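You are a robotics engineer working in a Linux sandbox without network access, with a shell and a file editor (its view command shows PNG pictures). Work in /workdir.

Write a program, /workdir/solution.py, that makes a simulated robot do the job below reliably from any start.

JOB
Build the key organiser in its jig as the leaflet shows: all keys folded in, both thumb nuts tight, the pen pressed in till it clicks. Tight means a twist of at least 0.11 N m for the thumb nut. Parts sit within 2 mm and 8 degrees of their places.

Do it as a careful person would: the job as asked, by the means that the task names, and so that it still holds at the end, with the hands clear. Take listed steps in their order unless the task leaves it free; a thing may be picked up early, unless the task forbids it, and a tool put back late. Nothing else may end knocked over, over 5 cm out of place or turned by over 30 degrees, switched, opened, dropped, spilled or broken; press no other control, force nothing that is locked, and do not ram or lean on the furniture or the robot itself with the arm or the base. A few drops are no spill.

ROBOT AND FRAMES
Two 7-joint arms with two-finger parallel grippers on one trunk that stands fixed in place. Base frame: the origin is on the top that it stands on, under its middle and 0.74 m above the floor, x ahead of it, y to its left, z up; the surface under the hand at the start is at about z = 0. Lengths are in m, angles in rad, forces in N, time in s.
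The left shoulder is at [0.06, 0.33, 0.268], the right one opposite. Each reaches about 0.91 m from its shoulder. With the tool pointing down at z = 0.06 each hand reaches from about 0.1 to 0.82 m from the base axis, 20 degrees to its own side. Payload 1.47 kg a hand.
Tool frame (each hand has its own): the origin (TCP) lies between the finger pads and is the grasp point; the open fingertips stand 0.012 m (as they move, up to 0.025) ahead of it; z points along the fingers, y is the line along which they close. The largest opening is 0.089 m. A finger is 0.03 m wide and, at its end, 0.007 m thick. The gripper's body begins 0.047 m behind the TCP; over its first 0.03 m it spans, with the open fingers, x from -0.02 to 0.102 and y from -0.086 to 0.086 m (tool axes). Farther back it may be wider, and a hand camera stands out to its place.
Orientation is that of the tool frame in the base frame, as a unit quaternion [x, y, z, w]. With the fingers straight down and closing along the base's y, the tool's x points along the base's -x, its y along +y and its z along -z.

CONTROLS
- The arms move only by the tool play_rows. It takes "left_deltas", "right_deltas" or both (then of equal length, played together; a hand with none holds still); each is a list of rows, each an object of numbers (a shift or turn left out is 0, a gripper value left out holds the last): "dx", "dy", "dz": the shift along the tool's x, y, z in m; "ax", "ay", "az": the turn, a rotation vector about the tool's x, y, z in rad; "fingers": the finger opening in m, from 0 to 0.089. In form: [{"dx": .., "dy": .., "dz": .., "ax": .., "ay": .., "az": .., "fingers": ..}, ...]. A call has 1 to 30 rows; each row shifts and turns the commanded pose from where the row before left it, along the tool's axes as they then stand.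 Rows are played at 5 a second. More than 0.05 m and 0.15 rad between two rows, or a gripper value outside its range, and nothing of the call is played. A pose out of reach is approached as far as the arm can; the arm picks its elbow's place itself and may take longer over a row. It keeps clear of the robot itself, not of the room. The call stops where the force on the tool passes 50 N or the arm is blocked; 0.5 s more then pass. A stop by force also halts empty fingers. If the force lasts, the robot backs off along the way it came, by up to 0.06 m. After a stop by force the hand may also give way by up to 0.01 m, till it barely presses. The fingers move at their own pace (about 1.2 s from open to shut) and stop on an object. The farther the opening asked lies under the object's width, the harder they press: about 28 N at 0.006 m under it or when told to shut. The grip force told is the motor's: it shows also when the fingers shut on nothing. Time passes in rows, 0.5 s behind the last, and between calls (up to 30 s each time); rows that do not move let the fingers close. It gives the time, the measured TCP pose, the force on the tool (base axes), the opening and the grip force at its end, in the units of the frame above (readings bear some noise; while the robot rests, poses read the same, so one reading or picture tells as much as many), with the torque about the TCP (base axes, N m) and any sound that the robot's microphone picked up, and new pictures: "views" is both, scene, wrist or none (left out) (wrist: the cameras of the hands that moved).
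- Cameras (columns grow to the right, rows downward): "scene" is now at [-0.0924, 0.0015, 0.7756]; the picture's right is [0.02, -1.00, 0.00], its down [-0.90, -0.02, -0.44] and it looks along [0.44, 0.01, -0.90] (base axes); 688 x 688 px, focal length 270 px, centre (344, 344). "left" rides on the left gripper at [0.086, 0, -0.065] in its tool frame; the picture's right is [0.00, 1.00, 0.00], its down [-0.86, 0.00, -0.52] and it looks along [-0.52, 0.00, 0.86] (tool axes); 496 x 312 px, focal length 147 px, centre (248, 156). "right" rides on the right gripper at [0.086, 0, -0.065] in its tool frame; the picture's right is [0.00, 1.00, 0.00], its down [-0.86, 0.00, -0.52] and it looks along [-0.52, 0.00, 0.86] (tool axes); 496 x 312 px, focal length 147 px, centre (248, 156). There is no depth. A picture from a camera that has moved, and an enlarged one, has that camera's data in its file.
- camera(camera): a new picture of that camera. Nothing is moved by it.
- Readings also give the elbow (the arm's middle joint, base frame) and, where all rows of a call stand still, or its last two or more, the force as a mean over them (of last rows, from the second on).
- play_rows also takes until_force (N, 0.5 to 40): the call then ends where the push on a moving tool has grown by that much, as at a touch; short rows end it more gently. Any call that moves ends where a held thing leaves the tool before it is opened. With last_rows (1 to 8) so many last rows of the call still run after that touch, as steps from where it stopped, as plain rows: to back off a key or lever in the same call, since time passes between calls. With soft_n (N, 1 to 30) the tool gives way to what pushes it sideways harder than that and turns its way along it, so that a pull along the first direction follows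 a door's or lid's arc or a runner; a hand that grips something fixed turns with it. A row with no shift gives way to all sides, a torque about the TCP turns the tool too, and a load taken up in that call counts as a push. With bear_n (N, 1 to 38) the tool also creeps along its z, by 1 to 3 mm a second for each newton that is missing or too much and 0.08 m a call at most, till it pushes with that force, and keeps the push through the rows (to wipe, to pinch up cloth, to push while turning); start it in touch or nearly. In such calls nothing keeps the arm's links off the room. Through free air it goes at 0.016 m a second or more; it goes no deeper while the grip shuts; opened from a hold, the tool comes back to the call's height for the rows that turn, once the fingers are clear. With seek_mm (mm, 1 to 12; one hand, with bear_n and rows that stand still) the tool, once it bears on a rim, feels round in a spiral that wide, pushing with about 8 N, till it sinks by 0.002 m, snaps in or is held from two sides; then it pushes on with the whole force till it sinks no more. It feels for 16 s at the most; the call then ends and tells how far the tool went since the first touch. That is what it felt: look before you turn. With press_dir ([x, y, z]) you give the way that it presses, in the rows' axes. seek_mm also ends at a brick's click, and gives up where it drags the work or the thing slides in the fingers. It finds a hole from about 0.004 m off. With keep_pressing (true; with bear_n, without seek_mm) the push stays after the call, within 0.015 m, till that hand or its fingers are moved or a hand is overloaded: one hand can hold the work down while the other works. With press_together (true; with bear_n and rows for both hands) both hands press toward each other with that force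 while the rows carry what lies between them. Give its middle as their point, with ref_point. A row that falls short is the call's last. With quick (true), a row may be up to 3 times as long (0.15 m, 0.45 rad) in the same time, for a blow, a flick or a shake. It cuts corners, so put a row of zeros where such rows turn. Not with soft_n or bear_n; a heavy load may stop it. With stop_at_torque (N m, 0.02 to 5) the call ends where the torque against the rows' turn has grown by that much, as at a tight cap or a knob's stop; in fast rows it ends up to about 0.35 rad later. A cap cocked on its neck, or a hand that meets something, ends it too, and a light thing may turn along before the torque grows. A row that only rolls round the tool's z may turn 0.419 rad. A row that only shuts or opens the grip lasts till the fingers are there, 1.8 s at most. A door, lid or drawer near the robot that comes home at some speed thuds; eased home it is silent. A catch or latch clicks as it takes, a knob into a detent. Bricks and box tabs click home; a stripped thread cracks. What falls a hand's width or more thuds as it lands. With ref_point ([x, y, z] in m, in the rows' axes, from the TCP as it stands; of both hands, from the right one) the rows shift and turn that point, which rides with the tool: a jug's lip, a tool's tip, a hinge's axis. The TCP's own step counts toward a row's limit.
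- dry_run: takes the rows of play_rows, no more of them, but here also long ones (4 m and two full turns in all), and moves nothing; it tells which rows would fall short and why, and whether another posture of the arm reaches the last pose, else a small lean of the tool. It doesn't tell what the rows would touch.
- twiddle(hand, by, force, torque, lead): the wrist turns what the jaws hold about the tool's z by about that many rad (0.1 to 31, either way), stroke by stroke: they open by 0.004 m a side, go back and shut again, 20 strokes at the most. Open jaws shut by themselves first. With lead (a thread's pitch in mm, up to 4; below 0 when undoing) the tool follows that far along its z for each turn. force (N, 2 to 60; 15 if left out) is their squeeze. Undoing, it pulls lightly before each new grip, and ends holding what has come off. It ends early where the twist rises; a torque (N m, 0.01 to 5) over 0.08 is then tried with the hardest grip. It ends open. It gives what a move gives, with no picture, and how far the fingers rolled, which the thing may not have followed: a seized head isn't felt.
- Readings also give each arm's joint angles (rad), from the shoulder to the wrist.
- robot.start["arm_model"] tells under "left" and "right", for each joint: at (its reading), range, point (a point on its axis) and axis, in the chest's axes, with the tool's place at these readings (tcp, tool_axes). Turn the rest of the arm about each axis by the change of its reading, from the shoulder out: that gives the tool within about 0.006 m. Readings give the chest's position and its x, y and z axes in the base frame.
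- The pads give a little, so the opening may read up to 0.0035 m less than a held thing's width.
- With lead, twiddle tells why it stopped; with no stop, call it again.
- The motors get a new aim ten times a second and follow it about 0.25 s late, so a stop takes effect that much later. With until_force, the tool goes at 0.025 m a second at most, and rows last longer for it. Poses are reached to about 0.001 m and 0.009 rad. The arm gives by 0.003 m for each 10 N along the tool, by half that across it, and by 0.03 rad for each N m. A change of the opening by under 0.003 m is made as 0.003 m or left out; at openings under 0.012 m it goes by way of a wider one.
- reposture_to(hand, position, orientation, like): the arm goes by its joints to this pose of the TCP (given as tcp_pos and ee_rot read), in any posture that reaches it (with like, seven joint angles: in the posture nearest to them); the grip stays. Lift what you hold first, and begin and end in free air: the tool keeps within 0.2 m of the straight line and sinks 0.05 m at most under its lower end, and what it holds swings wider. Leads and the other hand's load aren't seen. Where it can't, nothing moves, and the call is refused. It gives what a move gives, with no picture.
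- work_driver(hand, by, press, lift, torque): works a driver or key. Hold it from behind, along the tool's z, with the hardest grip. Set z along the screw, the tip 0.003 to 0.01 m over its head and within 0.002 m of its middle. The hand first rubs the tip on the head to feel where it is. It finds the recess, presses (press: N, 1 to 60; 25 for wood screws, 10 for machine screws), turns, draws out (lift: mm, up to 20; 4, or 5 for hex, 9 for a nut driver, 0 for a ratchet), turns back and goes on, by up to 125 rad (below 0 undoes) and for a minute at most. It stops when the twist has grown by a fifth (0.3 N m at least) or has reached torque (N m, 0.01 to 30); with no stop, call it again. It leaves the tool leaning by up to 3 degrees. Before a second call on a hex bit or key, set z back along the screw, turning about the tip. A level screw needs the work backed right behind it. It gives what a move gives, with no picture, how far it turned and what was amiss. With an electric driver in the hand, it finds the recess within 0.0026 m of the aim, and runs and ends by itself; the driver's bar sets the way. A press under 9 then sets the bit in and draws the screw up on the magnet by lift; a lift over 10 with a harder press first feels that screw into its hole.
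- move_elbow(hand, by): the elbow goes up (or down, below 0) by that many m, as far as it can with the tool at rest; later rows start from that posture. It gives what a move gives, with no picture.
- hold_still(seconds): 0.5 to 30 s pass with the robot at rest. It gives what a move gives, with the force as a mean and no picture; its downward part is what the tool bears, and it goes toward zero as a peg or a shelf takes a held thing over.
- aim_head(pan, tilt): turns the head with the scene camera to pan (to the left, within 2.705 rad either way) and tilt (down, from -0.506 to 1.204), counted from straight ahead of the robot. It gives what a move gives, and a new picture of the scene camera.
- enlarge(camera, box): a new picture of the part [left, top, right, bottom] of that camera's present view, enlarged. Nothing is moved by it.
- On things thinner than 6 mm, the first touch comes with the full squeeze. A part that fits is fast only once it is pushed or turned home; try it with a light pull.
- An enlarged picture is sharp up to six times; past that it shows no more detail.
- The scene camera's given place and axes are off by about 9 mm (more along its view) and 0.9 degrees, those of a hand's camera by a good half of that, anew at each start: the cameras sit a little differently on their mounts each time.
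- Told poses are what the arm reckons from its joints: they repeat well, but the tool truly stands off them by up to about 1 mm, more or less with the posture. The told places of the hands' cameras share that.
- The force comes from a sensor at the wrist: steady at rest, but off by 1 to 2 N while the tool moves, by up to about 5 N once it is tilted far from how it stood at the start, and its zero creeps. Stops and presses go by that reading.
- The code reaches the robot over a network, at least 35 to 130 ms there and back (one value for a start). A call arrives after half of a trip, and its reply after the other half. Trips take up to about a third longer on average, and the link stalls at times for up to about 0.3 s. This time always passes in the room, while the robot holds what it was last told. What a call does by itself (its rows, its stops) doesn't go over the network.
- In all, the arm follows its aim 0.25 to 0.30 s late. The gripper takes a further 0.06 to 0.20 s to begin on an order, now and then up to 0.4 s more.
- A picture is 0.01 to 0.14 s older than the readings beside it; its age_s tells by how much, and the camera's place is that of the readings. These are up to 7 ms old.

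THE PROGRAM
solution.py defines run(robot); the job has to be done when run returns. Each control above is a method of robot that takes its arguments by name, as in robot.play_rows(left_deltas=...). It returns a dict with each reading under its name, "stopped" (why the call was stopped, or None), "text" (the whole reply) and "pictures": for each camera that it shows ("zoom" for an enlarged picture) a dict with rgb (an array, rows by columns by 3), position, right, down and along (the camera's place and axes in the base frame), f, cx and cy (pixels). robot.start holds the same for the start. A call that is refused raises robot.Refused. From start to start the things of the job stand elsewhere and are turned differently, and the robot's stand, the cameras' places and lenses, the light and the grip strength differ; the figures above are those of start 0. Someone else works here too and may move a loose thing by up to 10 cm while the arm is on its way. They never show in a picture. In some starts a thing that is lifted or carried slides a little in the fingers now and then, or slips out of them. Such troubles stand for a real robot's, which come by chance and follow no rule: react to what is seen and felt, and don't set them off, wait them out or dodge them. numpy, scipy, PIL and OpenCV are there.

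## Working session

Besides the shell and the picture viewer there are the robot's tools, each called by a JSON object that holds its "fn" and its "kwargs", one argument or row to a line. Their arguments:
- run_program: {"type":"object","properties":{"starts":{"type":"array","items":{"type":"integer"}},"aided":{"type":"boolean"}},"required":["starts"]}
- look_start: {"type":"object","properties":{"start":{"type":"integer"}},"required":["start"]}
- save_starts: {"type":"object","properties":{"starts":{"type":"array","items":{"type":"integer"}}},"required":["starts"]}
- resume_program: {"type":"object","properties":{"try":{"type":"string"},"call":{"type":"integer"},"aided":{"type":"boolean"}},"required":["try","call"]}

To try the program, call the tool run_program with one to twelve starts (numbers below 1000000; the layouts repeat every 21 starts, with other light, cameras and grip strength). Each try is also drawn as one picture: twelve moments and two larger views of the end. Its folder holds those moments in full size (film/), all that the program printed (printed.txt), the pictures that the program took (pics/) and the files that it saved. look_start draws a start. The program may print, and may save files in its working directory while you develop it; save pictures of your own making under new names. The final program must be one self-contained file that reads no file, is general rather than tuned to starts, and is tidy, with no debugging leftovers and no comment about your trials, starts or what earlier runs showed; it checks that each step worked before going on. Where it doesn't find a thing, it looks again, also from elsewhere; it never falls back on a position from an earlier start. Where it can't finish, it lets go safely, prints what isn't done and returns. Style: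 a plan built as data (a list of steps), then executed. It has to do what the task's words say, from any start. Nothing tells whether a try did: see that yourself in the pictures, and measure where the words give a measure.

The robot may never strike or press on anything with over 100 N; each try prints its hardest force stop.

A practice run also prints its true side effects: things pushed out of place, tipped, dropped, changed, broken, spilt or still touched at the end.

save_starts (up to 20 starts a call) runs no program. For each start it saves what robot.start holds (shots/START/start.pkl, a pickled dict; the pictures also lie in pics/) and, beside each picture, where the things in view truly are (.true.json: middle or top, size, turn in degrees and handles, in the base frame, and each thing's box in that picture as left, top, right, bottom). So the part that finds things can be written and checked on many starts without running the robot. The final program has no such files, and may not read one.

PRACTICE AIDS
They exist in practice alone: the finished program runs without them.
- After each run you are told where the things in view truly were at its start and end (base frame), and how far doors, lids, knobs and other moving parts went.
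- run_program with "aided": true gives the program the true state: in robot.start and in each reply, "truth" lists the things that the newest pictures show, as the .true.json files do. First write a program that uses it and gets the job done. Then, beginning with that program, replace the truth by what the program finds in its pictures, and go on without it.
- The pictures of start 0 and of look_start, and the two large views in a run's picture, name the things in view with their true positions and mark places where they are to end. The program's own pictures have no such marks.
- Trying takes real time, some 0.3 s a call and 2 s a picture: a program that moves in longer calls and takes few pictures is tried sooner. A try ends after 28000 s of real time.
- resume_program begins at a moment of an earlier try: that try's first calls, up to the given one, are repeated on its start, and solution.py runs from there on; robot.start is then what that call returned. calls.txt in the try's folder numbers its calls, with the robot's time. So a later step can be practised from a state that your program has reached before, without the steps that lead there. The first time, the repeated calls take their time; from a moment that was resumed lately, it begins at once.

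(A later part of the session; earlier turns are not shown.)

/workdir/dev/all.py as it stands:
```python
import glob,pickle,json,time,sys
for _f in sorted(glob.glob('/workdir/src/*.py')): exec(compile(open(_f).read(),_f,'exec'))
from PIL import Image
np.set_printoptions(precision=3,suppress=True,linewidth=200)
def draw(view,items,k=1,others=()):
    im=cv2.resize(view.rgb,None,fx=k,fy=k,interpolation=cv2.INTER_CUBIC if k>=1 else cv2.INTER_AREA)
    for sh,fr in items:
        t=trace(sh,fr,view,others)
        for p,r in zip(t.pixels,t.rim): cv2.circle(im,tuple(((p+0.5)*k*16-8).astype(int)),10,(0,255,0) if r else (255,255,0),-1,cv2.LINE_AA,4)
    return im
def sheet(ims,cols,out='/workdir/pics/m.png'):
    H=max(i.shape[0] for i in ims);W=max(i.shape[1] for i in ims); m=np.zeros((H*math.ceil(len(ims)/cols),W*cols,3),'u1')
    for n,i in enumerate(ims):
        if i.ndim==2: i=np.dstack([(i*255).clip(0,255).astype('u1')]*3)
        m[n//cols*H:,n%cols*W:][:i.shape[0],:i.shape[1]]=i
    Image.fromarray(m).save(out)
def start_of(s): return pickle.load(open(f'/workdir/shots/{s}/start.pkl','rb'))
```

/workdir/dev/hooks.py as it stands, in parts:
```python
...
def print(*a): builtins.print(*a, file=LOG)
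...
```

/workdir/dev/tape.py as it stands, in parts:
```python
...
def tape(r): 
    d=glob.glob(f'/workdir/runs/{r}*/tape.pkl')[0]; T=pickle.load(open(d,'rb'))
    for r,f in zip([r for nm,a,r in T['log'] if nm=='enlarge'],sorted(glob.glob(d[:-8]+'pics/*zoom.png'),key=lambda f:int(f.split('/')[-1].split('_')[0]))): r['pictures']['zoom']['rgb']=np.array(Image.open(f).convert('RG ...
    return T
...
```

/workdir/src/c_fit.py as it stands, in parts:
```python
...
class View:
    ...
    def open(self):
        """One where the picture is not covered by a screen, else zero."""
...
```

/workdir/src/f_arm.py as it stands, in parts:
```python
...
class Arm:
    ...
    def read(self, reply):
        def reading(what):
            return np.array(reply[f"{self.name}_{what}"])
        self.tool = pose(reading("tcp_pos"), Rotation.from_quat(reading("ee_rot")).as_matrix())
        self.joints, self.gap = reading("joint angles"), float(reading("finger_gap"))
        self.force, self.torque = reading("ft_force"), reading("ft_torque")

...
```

```bash
cd /workdir && cat > dev/lg <<'E'
#!/bin/bash
# dev/lg RUN [all] : the log without routine lines
for d in /workdir/runs/$1*; do echo "== $(basename $d)"; if [ -n "$2" ]; then grep -v "NOT DONE" $d/log.txt; else grep -v -E "NOT DONE|^done|jig True|confirm|closed gap|held \[|stock|seated True|over (left|right) fit|lowered to [0-5]\.|fixtures" $d/log.txt; fi | cut -c1-210 | uniq -c | sed 's/^ *1 //' ; done
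E
chmod +x dev/lg; dev/lg 017_start0 all; dev/lg 017_start5; dev/lg 017_start15 all | tail -42 | head -24; dev/lg 017_start18
```

```text
== 017_start0
no clear way for the right arm
calls 3 cpu 0 time 3.4
== 017_start5
 #84 lowered to 7.2 of 26.0 F [-0.4 -0.1  0.4] off [ 0.19 -0.36] t=125.4
the place is out of reach
  #140 reposture_to refused: it found no way there; nothing moved
  #141 reposture_to refused: it found no way there; nothing moved
  #143 reposture_to refused: it found no way there; nothing moved
reposture_to was refused: it found no way there; nothing moved
  #152 reposture_to refused: it found no way there; nothing moved
  #153 reposture_to refused: it found no way there; nothing moved
  #155 reposture_to refused: it found no way there; nothing moved
reposture_to was refused: it found no way there; nothing moved
  #164 reposture_to refused: it found no way there; nothing moved
  #165 reposture_to refused: it found no way there; nothing moved
  #167 reposture_to refused: it found no way there; nothing moved
reposture_to was refused: it found no way there; nothing moved
  #176 reposture_to refused: it found no way there; nothing moved
  #177 reposture_to refused: it found no way there; nothing moved
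  #179 reposture_to refused: it found no way there; nothing moved
reposture_to was refused: it found no way there; nothing moved
  #188 reposture_to refused: it found no way there; nothing moved
  #189 reposture_to refused: it found no way there; nothing moved
  #191 reposture_to refused: it found no way there; nothing moved
reposture_to was refused: it found no way there; nothing moved
calls 193 cpu 58 time 266.9
 #107 confirm left liner 2.41 [332, 330, 17] t0 3
 #110 closed gap 26.0 bite 5.0 grip-plan [-0.03 -0.03 -0.23]
 #121 held [-0.48 -0.14  0.89 -0.2  -0.76  0.12] 2.25 gap 26.0
 #121 jig True [0.32 0.14 0.09 0.11 0.23 0.16] z-0.5 sup 0.74 posts [ 0.63 -0.5 ] 0.08 [  0.73 104.  ]
 #123 lowered to 2.8 of 23.8 F [-0.4 -0.3  1.5] off [-0.07  0.02] t=155.5
 #127 jig True [ 0.2   0.16 -0.4   0.03 -0.11 -0.09] z-0.9 sup 0.68 posts [ 0.77 -0.17] 0.06 [  0.59 100.  ]
 #127 seated True 2.51 [-0.33 -0.58  1.82 -0.38  0.11  0.15]
done: put the liner on the posts
 #129 over left fit cost 0.1 w22 lean0  [ 1.16  0.41 -0.01  1.92 -0.    0.82 -0.41]
 #130 confirm left steel k 2.31 [280, -183, 18] t0 3
 #133 closed gap 22.0 bite 5.1 grip-plan [ 0.41  0.07 -0.48]
 #140 held [-0.76 -0.24  0.96  1.45 -0.37 -0.46] 1.53 gap 22.0
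 #140 jig True [-0.12 -0.32  0.14 -0.2  -0.13 -0.02] z-0.7 sup 0.73 posts [ 0.52 -0.23] -0.03 [  0.61 100.  ]
 #142 lowered to 6.1 of 21.8 F [-0.3 -0.1  0.6] off [0.29 0.68] t=176.7
 #147 jig True [-0.16 -0.    0.42  0.39  0.2   0.01] z-0.3 sup 0.70 posts [ 1.08 -0.38] 0.15 [ 0.63 98.  ]
 #147 seated True 2.29 [ 0.19 -0.71  1.63 -0.45  1.87 -0.37]
done: put a steel key on its post, folded in
 #149 over left fit cost 0.1 w22 lean0  [ 1.16  0.36  0.07  1.99 -0.03  0.79 -0.31]
 #150 confirm left steel k 2.33 [235, -183, 18] t0 3
 #153 closed gap 22.0 bite 5.1 grip-plan [-0.28 -0.03 -0.15]
 #160 held [-1.38 -0.11  1.35  0.65 -3.36 -0.16] 1.74 gap 22.0
 #160 jig True [-0.44 -0.29 -0.36 -0.44  0.01 -0.12] z-0.7 sup 0.77 posts [ 0.4 -0.7] -0.15 [ 0.67 96.  ]
 #162 lowered to 5.5 of 21.8 F [-0.1  0.1  1.4] off [-0.47 -0.53] t=198.5
 #167 jig True [-0.13  0.2  -0.36  0.05 -0.07  0.09] z-1.0 sup 0.69 posts [-0.07 -0.51] 0.02 [ 0.71 93.  ]
== 017_start18
 #110 lowered to 25.6 of 23.8 F [-0.3  0.3  0.2] off [-0.35 -0.03] t=142.6
the liner missed the post
 #169 lowered to 21.0 of 21.8 F [-0.4 -0.1  0. ] off [ 0.32 -0.12] t=198.4
the steel key missed the post
 #178 lowered to 21.8 of 21.8 F [-0.7 -0.8  0.8] off [ 0.2  -0.52] t=204.4
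  #179 play_rows stopped: stopped in row 2 (right hand): it sank and bears again, or is held from two sides; the commanded pose is now t
 #184 seated False 2.34 [ 0.59  0.82  3.12  1.63 -0.89 -0.34]
      2 the spacer ring does not sit in the fingers as it should
 #213 laid spacer  2.43 [260, 79, 2] t0
      2 the spacer ring does not sit in the fingers as it should
 #241 laid spacer  2.44 [321, 0, 2] t0
      2 the spacer ring does not sit in the fingers as it should
 #269 laid spacer  2.31 [240, 0, 2] t0
calls 270 cpu 71 time 290.4
```

```bash
cd /workdir && export OMP_NUM_THREADS=1 && dev/lg 017_start18 all | sed -n '/put the liner/,$p' | grep -E "held|jig T|lowered|over|seated|closed" | head -30 | cut -c1-150; cat >> dev/tape.py <<'E'
def snap_at(T,n):
    """the joined picture whose last tile is call n"""
    log=T['log']; i=n-1; idx=[]
    while log[i][0]=='enlarge': idx.insert(0,i); i-=1
    boxes=np.array([log[i][1]['box'] for i in idx]); cols=len(set(boxes[:,0]))
    ims=[log[i][2]['pictures']['zoom']['rgb'] for i in idx]
    return np.vstack([np.hstack(ims[k:k+cols]) for k in range(0,len(ims),cols)])
def fit(im,w=620): return cv2.resize(im,None,fx=w/im.shape[1],fy=w/im.shape[1],interpolation=cv2.INTER_AREA)
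E
python3 -c "
exec(open('dev/tape.py').read())
T=tape('017_start18'); ns=[i+1 for i,e in enumerate(T['log'][:-1]) if e[0]=='enlarge' and T['log'][i+1][0]!='enlarge']; print(ns)
sheet([fit(snap_at(T,n)) for n in ns if 160<n<203][:6],2)"
```

```text
 #131 over left fit cost 0.1 w22 lean0  [ 1.03  0.35 -0.01  2.01 -0.    0.79 -0.54]
 #135 closed gap 21.9 bite 5.1 grip-plan [ 0.07  0.01 -0.29]
 #145 held [-0.19  0.06  0.78  0.45 -0.34  0.09] 1.52 gap 21.9
 #145 jig True [-0.03  0.2   0.23 -0.16 -0.19  0.16] z-0.4 sup 0.77 posts [-0.57 -0.42] -0.18 [  0.71 101.  ]
 #147 lowered to 5.9 of 21.8 F [-0.4  0.9  1.2] off [ 0.35 -0.13] t=174.6
 #152 jig True [-0.1   0.19  0.09 -0.07 -0.15  0.19] z-0.3 sup 0.57 posts [-0.38 -0.61] -0.1 [ 0.61 97.  ]
 #152 seated True 2.33 [-0.07  0.21  1.43 -0.42  0.09 -0.41]
 #154 over right fit cost 0.1 w22 lean0  [ 0.72 -0.29  0.04  2.78  0.02  0.66  2.31]
 #159 closed gap 21.9 bite 5.1 grip-plan [-0.02 -0.02 -0.15]
 #167 held [-0.83 -0.07  1.25 -0.39 -0.82 -0.15] 1.75 gap 21.9
 #167 jig True [ 0.04  0.05 -0.66 -0.06  0.26  0.06] z-1.0 sup 0.82 posts [-0.5  -0.65] -0.09 [ 0.68 97.  ]
 #169 lowered to 21.0 of 21.8 F [-0.4 -0.1  0. ] off [ 0.32 -0.12] t=198.4
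 #176 held [-0.32 -0.01  0.33 -0.12 -0.41 -0.03] 1.71 gap 21.9
 #176 jig True [ 0.08 -0.19 -0.11 -0.06  0.02 -0.02] z-1.1 sup 0.82 posts [ 0.39 -0.62] -0.11 [ 0.66 97.  ]
 #178 lowered to 21.8 of 21.8 F [-0.7 -0.8  0.8] off [ 0.2  -0.52] t=204.4
  #179 play_rows stopped: stopped in row 2 (right hand): it sank and bears again, or is held from two sides; the commanded pose is now t
 #184 jig True [-0.24  0.04  0.47 -0.04 -0.16 -0.  ] z-0.6 sup 0.75 posts [ 0.42 -0.59] 0.02 [ 0.71 93.  ]
 #184 seated False 2.34 [ 0.59  0.82  3.12  1.63 -0.89 -0.34]
 #188 jig True [ 0.06  0.35 -0.07  0.29 -0.03 -0.07] z-0.7 sup 0.73 posts [ 0.74 -0.85] 0.02 [ 0.67 93.  ]
 #188 seated True 2.43 [-0.29 -0.39  2.28  0.14  0.14 -0.34]
 #190 over left fit cost 0.1 w18 lean0  [ 0.01 -0.46 -0.02  2.92 -0.01  0.69 -1.58]
 #194 closed gap 18.1 bite 5.0 grip-plan [-0.56  0.03 -0.01]
 #216 over right fit cost 0.1 w18 lean0  [ 1.24  1.01  0.01  0.89 -0.01  1.24  1.25]
 #220 closed gap 18.1 bite 5.0 grip-plan [-0.61 -0.   -0.11]
 #243 over right fit cost 1.5 w18 lean0 floor [ 1.09  0.16  0.03  2.27 -0.01  0.71  0.6 ]
 #247 closed gap 18.1 bite 1.5 grip-plan [-1.05 -0.    0.04]
[13, 16, 19, 22, 25, 30, 46, 52, 55, 64, 70, 73, 82, 88, 93, 108, 122, 128, 132, 145, 152, 156, 167, 176, 184, 188, 191, 201, 206, 217, 228, 234, 244, 255, 261]
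```

View /workdir/pics/m.png

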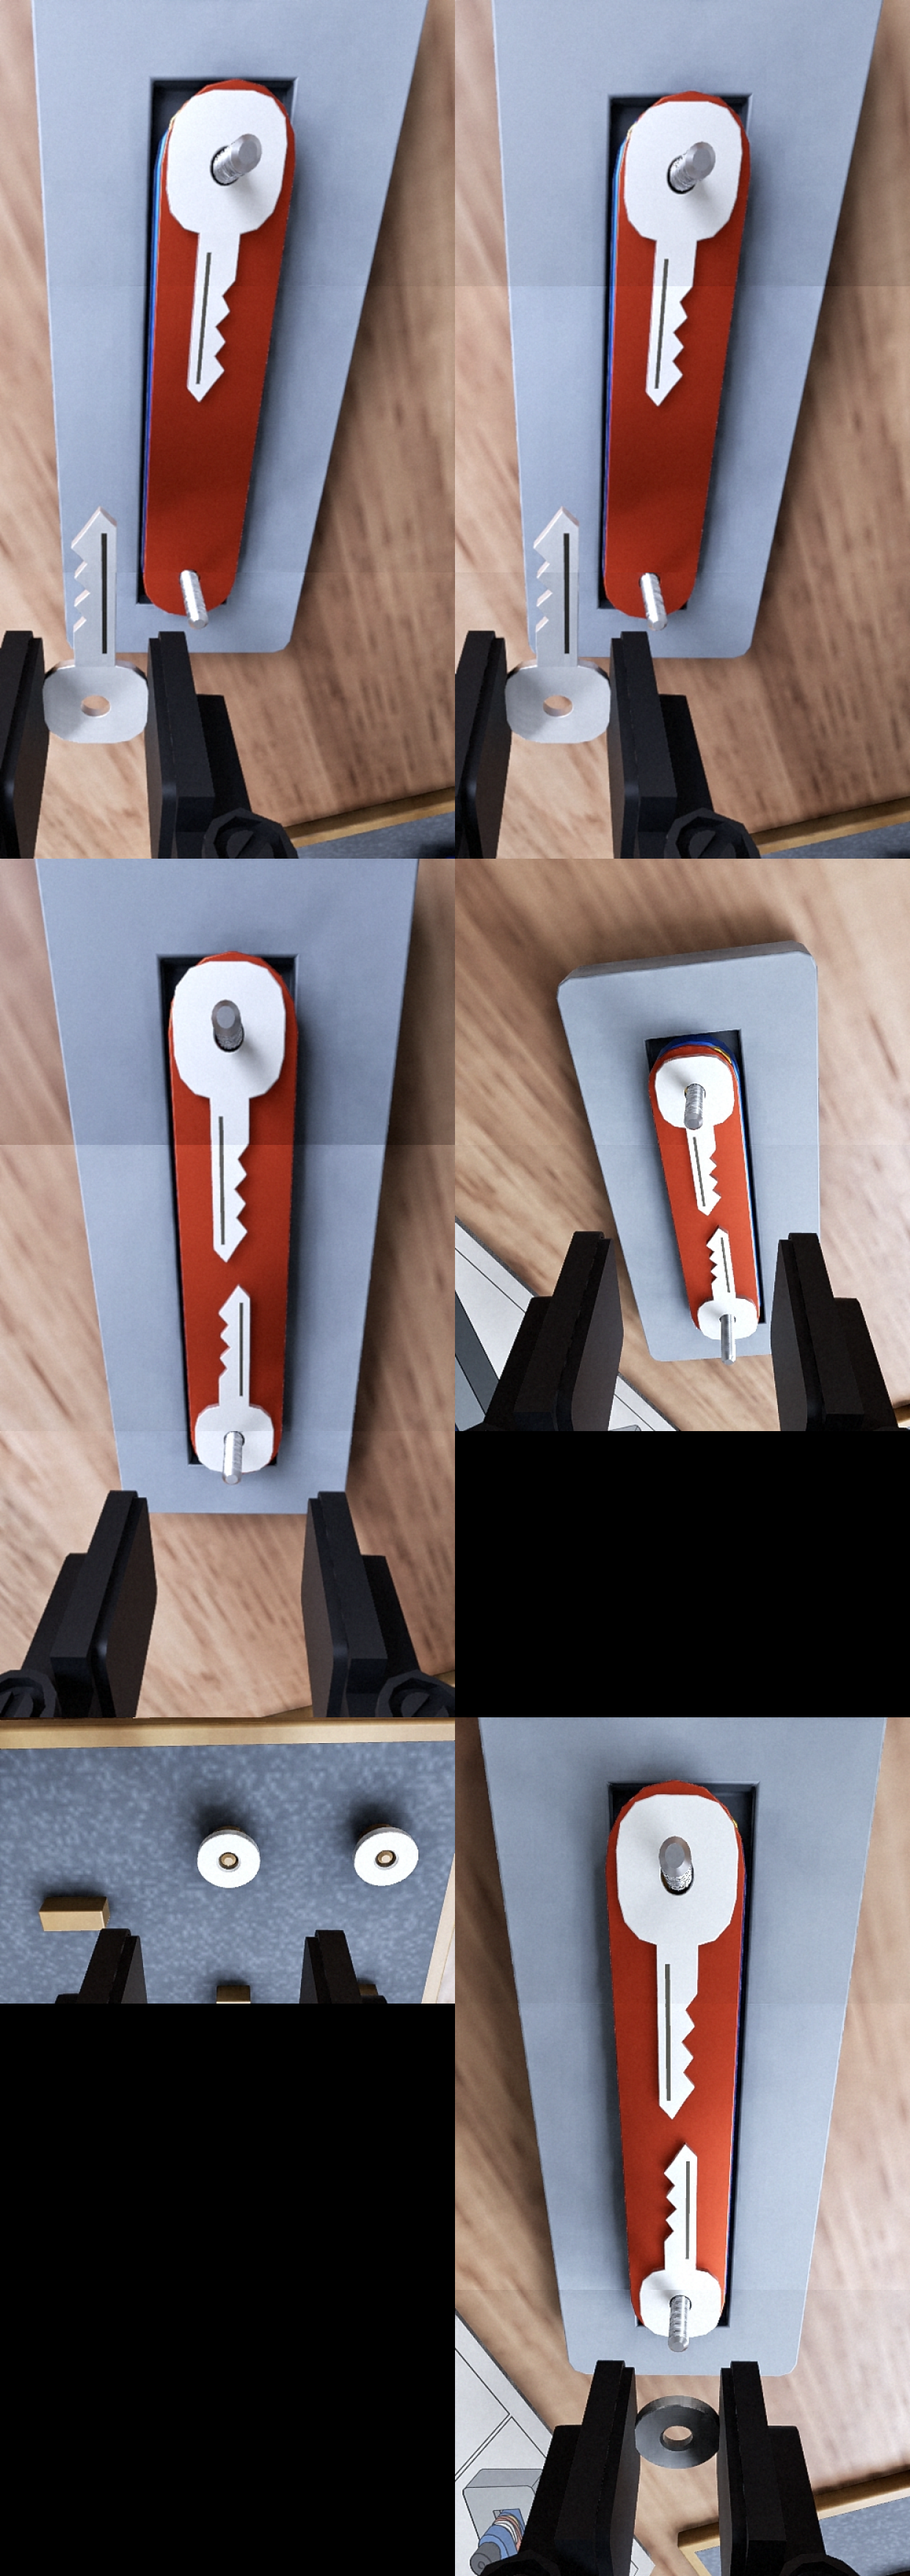

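```bash
cd /workdir; ls; ls src dev; wc -l src/*
```

```text
dev
pics
runs
shots
show_truth.py
solution.py
src
start0
dev:
all.py
ba.py
build.py
data.py
det.py
hooks.py
lg
lib0.py
m1.py
m2.py
m3.py
meas.py
mont.py
p_floor.py
p_survey.py
probe.py
rect0.py
sub.py
tape.py

src:
a_geom.py
b_parts.py
c_fit.py
d_kinds.py
e_chain.py
f_arm.py
g_motion.py
h_scene.py
i_holds.py
j_job.py
   252 src/a_geom.py
    96 src/b_parts.py
   300 src/c_fit.py
   196 src/d_kinds.py
    82 src/e_chain.py
   173 src/f_arm.py
   146 src/g_motion.py
   245 src/h_scene.py
   178 src/i_holds.py
   347 src/j_job.py
  2015 total
```

```bash
cd /workdir; cat src/a_geom.py src/b_parts.py
```

```text
import itertools
import math
from collections import Counter, namedtuple
from functools import cached_property, lru_cache

import cv2
import numpy as np
from scipy.optimize import least_squares
from scipy.spatial import ConvexHull
from scipy.spatial.transform import Rotation

MM = 0.001
DEG = math.pi / 180
X, Y, Z = np.eye(3)
TABLE = 0.5 * MM


# ---------------------------------------------------------------- poses

def turn(axis, angle):
    return Rotation.from_rotvec(np.asarray(axis, float) * angle).as_matrix()


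def rotvec(matrix):
    return Rotation.from_matrix(matrix).as_rotvec()


def unit(vector):
    vector = np.asarray(vector, float)
    return vector / np.maximum(np.linalg.norm(vector, axis=-1, keepdims=True), 1e-12)


def pose(position=(0, 0, 0), rotation=None):
    """A 4 x 4 rigid transform."""
    result = np.eye(4)
    result[:3, 3] = position
    if rotation is not None:
        result[:3, :3] = rotation
    return result


def inverse(frame):
    return pose(-frame[:3, :3].T @ frame[:3, 3], frame[:3, :3].T)


def apply(frame, points):
    return np.asarray(points, float) @ frame[:3, :3].T + frame[:3, 3]


def shifted(frame, by):
    """The frame moved along the base's axes."""
    return pose(frame[:3, 3] + by, frame[:3, :3])


def slid(x=0.0, y=0.0, z=0.0):
    return pose((x, y, z))


def spun(axis, angle):
    return pose(rotation=turn(axis, angle))


def yaw_of(frame):
    return math.atan2(frame[1, 0], frame[0, 0])


def tilt_of(frame):
    return math.acos(np.clip(frame[2, 2], -1, 1))


def apart(a, b):
    """Distance and angle between two frames."""
    return np.linalg.norm(a[:3, 3] - b[:3, 3]), np.linalg.norm(rotvec(a[:3, :3].T @ b[:3, :3]))


def about(point, frame):
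    """The turn of the frame, made about that point."""
    return pose(point) @ frame @ pose(-np.asarray(point))


def righted(frame):
    """The frame turned upright by the shortest way."""
    return pose(frame[:3, 3], turn(unit(np.cross(frame[:3, 2], Z)), tilt_of(frame)) @ frame[:3, :3])


def level(position, yaw=0.0):
    return pose(position, turn(Z, yaw))


FINGERS_DOWN = spun(Y, math.pi)


# ---------------------------------------------------------------- shapes (given in mm)

def circle(radius, x=0.0, sides=24):
    angles = np.arange(sides) * 2 * math.pi / sides
    return np.c_[x + radius * np.cos(angles), radius * np.sin(angles)]


def oblong(length, width, radius=0.0, x=0.0, y=0.0, steps=4):
    """A rectangle, its corners rounded by radius."""
    corners = []
    for quarter, (sx, sy) in enumerate(((1, 1), (-1, 1), (-1, -1), (1, -1))):
        for angle in np.linspace(0, math.pi / 2, steps + 1 if radius else 1) + quarter * math.pi / 2:
            corners.append((x + sx * (length / 2 - radius) + radius * math.cos(angle),
                            y + sy * (width / 2 - radius) + radius * math.sin(angle)))
    corners = np.array(corners)
    return corners[np.linalg.norm(corners - np.roll(corners, 1, 0), axis=1) > 1e-6]


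def hull_planes(points):
    return np.unique(ConvexHull(points).equations.round(7), axis=0)


class Shape:
    """Convex solids for sight lines and clearances, and points on the edges that a picture shows."""

    def __init__(self, spacing=2.0):
        self.spacing = spacing * MM
        self.solids, self.corners, self.wells = [], [], []
        self.edges = np.zeros((0, 16))

    def solid(self, points):
        points = np.asarray(points, float) * MM
        self.solids.append(hull_planes(points))
        self.corners.append(points)
        return self

    def block(self, outline, low, high):
        """An upright solid whose edges are not looked for."""
        return self.solid([(x, y, z) for x, y in outline for z in (low, high)])

    def prism(self, outline, low, high, paint=1):
        return self.loft([np.c_[outline, np.full(len(outline), z)] for z in (low, high)], paint)

    def loft(self, rings, paint=1):
        """A solid through rings of points that run anticlockwise about the way from the first to the last."""
        self.solid(np.vstack(rings))
        self._trace(np.array(rings) * MM, paint, -1)
        return self

    def well(self, outline, low, high, through=True):
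        """A hole or a pocket in the solid that was added last."""
        rings = np.array([np.c_[outline, np.full(len(outline), z)] for z in (low, high)]) * MM
        self.wells.append((hull_planes(rings.reshape(-1, 3)), low * MM, high * MM, through))
        self._trace(rings, 0, len(self.wells) - 1)
        return self

    def _trace(self, rings, paint, well):
        along = np.roll(rings, -1, 1) - rings
        walls = unit(np.cross(along[:-1], rings[1:] - rings[:-1])) * (-1 if well >= 0 else 1)
        cap = np.tile(unit(np.cross(rings[0], along[0]).sum(0)), (1, rings.shape[1], 1))
        faces = np.concatenate([-cap, walls, cap])
        for k, ring in enumerate(rings):
            lengths = np.linalg.norm(along[k], axis=1)
            marks = np.r_[0, np.cumsum(lengths)]
            count = max(int(marks[-1] / self.spacing), 16 if marks[-1] > 10 * MM else 4)
            for at in (np.arange(count) + 0.37) * marks[-1] / count:
                i = np.searchsorted(marks, at) - 1
                self._edge(ring[i] + along[k, i] * (at - marks[i]) / lengths[i], along[k, i],
                           faces[k, i], faces[k + 1, i], paint, well)
        for k in range(len(rings) - 1 if well < 0 else 0):
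            for i, rise in enumerate(rings[k + 1] - rings[k]):
                count = int(np.linalg.norm(rise) / self.spacing)
                for share in (np.arange(count) + 0.5) / max(count, 1):
                    self._edge(rings[k, i] + rise * share, rise, walls[k, i - 1], walls[k, i], paint, well)

    def _edge(self, point, tangent, face_a, face_b, paint, well):
        sharp = face_a @ face_b < 0.5
        row = np.r_[point, unit(tangent), face_a, face_b, sharp, paint, len(self.solids) - 1, well]
        self.edges = np.vstack([self.edges, row])

    def join(self, other, frame):
        """Adds another shape that stands at frame, which may be turned only about z."""
        back = inverse(frame)
        edges = other.edges.copy()
        edges[:, :12] = (edges[:, :12].reshape(-1, 4, 3) @ frame[:3, :3].T).reshape(-1, 12)
        edges[:, :3] += frame[:3, 3]
        edges[:, 14] += len(self.solids)
        edges[:, 15] += (edges[:, 15] >= 0) * len(self.wells)
        self.edges = np.vstack([self.edges, edges])
        self.solids += [planes @ back for planes in other.solids]
        self.corners += [apply(frame, points) for points in other.corners]
        self.wells += [(planes @ back, low + frame[2, 3], high + frame[2, 3], through)
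                       for planes, low, high, through in other.wells]
        return self

    def only(self, wanted):
        """Keeps just the edge points for which wanted, given their places in mm, is true."""
        self.edges = self.edges[wanted(*self.edges[:, :3].T / MM)]
        return self

    @property
    def points(self):
        return np.vstack(self.corners)

    @property
    def middle(self):
        return (self.points.min(0) + self.points.max(0)) / 2

    @cached_property
    def skin(self):
        """Points along the edges of the solids, some millimetres apart."""
        points = []
        for corners in self.corners:
            hull = ConvexHull(corners)
            for face, (simplex, neighbours) in enumerate(zip(hull.simplices, hull.neighbors)):
                for k, neighbour in enumerate(neighbours):
                    if face < neighbour and hull.equations[face, :3] @ hull.equations[neighbour, :3] < 0.8:
                        a, b = corners[np.delete(simplex, k)]
                        points.append(np.linspace(a, b, int(np.linalg.norm(b - a) / (4 * MM)) + 2))
        points = np.vstack(points)
        return points[np.unique((points / (1.5 * MM)).round(), axis=0, return_index=True)[1]]

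    def distance(self, points):
        """A lower bound of the points' distances from the shape; below zero inside it."""
        return np.min([(points @ planes[:, :3].T + planes[:, 3]).max(-1) for planes in self.solids], axis=0)

    def hides(self, points, eye, owners=None):
        """Which of the points lie behind the shape as seen from eye, all in the shape's own frame."""
        hidden = np.zeros(len(points), bool)
        for index, planes in enumerate(self.solids):
            start = points @ planes[:, :3].T + planes[:, 3] + 0.1 * MM
            rate = planes[:, :3] @ eye + planes[:, 3] - start
            crossing = -start / np.where(np.abs(rate) < 1e-12, 1e-12, rate)
            behind = np.where(rate < 0, crossing, 0).max(1).clip(0) < np.where(rate >= 0, crossing, 1).min(1)
            hidden |= behind if owners is None else behind & (owners != index)
        return hidden

    def outline(self, eye):
        """Indices of the edge points that face eye, and which of them lie on the silhouette."""
        points, sight = self.edges[:, :3], eye - self.edges[:, :3]
        front_a = (self.edges[:, 6:9] * sight).sum(1) > 0
        front_b = (self.edges[:, 9:12] * sight).sum(1) > 0
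        rim = front_a != front_b
        seen = rim | (front_a & (self.edges[:, 12] > 0))
        for index, (planes, low, high, through) in enumerate(self.wells):
            mine = np.flatnonzero(self.edges[:, 15] == index)
            mouth = high if eye[2] > high else low
            deep = np.abs(points[mine, 2] - mouth) > 1e-6
            leave = points[mine] + sight[mine] * ((mouth - points[mine, 2]) / sight[mine, 2])[:, None]
            clear = (leave @ planes[:, :3].T + planes[:, 3]).max(1) < 1e-6
            seen[mine] = (~deep | clear) & (eye[2] > high or (through and eye[2] < low))
            if through and (leave[deep] @ planes[:, :3].T + planes[:, 3]).max(1).min() < 1e-6:
                reach = points[mine] + sight[mine] * ((low + high - mouth - points[mine, 2]) / sight[mine, 2])[:, None]
                rim[mine] &= (reach @ planes[:, :3].T + planes[:, 3]).max(1) < 1e-6
            else:
                rim[mine] = False
        seen = np.flatnonzero(seen)
        if len(self.solids) > 1:
            seen = seen[~self.hides(points[seen], eye, self.edges[seen, 14])]
        return seen, rim[seen]


# ---------------------------------------------------------------- the kit and the gripper

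POST_AT, POST_TOP = 47, 32
PLATE = oblong(120, 26, 13, steps=5)
KEY_OUTLINE = [(10.8, 4), (9.9, 7.3), (7.3, 9.9), (3.7, 11), (-3.7, 11), (-7.3, 9.9), (-9.9, 7.3), (-11, 3.7),
               (-11, -3.7), (-9.9, -7.3), (-7.3, -9.9), (-3.7, -11), (3.7, -11), (7.3, -9.9), (9.9, -7.3),
               (10.8, -4), (41.1, -4), (43.9, -1.3), (37, 3.7), (34, 1.1), (31, 3.3), (28, 0.8), (24.9, 3.6),
               (22, 1.5), (19.2, 4)]


def holed_plate(thickness):
    shape = Shape().prism(PLATE, 0, thickness)
    for x in (POST_AT, -POST_AT):
        shape.well(circle(3.1, x), 0, thickness)
    return shape


def posts():
    shape, profile = Shape(1.0), ((2.5, 6), (2.5, POST_TOP - 1), (1.6, POST_TOP))
    for x in (POST_AT, -POST_AT):
        shape.loft([np.c_[circle(radius, x, 16), np.full(16, z)] for radius, z in profile], paint=2)
    return shape


def mini_pen():
    """Along x with its tip ahead and its tab up; the origin is on the barrel's axis."""
    profile = ((3, -31), (3, 21), (0.6, 31))
    shape = Shape(1.0).loft([np.c_[np.full(16, x), circle(radius, sides=16)] for radius, x in profile])
    return shape.prism(oblong(16, 6), 0, 10).only(lambda x, y, z: (z > 1) | (np.abs(x) > 8.1) | (z < -0.1))


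def parts_board(stands):
    """A board with its felt, whose rim is looked for, and the little stands that carry the parts."""
    shape = Shape(8.0).prism(oblong(157.4, 197.6), 7.9, 8).only(lambda x, y, z: z > 7.95)
    shape.block(oblong(170, 210), 0, 7.7)
    for length, width, x, y, top in stands:
        shape.block(oblong(length, width, x=x, y=y), 8, top)
    return shape


def finger():
    """The finger on the tool's +y side, from the end of its pad's face."""
    shape = Shape(1.5)
    for width, inner, outer, end, radius, length in ((29, 0, 2, -1.2, 2.3, 40), (32, 2, 6.9, 0, 3.6, 42),
                                                     (15.9, 6.9, 13.9, -6.4, 7.9, 52)):
        x, z = oblong(width, length, radius, y=end - length / 2, steps=3).T
        shape.loft([np.c_[x, np.full(len(x), y), z] for y in (outer, inner)])
    points, owners = shape.edges[:, :3], shape.edges[:, 14]
    buried = [((points @ planes[:, :3].T + planes[:, 3]).max(1) < 0.3 * MM) & (owners != index)
              for index, planes in enumerate(shape.solids)]
    shape.edges[:, 12] = 0
    return shape.only(lambda x, y, z: (z > -34) & ~np.any(buried, axis=0))


KEY_STANDS = [(36, 11, -28, y, 16) for y in (-30, -75)]
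PLATE_STANDS = [(8, 21, x, y, 16) for y in (70, 20) for x in (25, -25)]
BRASS_BOARD = parts_board(KEY_STANDS + PLATE_STANDS + [(11, 11, 48, y, 16) for y in (-30, -75)])
STEEL_BOARD = parts_board(KEY_STANDS + PLATE_STANDS[:2] + [(77, 5, 0, y, 13) for y in (13.5, 26.5)]
                          + [(5, 18, x, 20, 13) for x in (36, -36)])
BOARD = parts_board([])
LEAFLET = Shape(10.0).loft([[(x, y, z) for y, z in ((-96, 0), (96, 0), (-48, 265), (-52, 265))] for x in (-210, 210)])
JIG = Shape(3.0).prism(oblong(160, 72, 5), 0, 18).well(oblong(121.2, 27.2), 13, 18, through=False)
POSTS = posts()
POST_SCALE = Shape().prism(PLATE, 0, 6).join(POSTS, np.eye(4))
KEY = Shape(1.2).prism(KEY_OUTLINE, 0, 2.2).well(circle(3.1), 0, 2.2)
LINER = holed_plate(2)
RING = Shape(1.2).prism(circle(9), 0, 3).well(circle(3.1), 0, 3)
PEN_SCALE = holed_plate(8).well(oblong(67, 7.5), 3.5, 8, through=False)
NUT = (Shape(1.2).prism(circle(7), -6, -2.1).only(lambda x, y, z: z < -2.2)
       .prism(circle(9.8), -2.1, 6).well(circle(2.6), -6, 6, through=False))
PEN = mini_pen()
FINGER = finger()
PALM = Shape().block(oblong(60, 90, x=8), -100, -47)
BULK = Shape().block(oblong(128, 80, x=42), -110, -47).block(oblong(90, 90, 30, steps=1), -300, -100)


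def fingertip(gap):
    """How far the fingertips stand ahead of the tool's origin at this opening."""
    return (math.sqrt(55 ** 2 - (gap / MM / 2 - 8.95) ** 2) - 30.24) * MM


def fingers(gap):
    side = slid(0, gap / 2, fingertip(gap))
    return Shape().join(FINGER, side).join(FINGER, spun(Z, math.pi) @ side)


def linkage(gap):
    """The bars that carry the fingers."""
    half, tip = gap / MM / 2, fingertip(gap) / MM
    shape = Shape()
    for side in (1, -1):
        section = [(half + 2, tip - 42), (half + 16, tip - 36), (min(half + 54, 87), -38), (45, -75), (10, -50)]
        shape.solid([(x, side * y, z) for y, z in section for x in (-18, 18)])
    return shape
```

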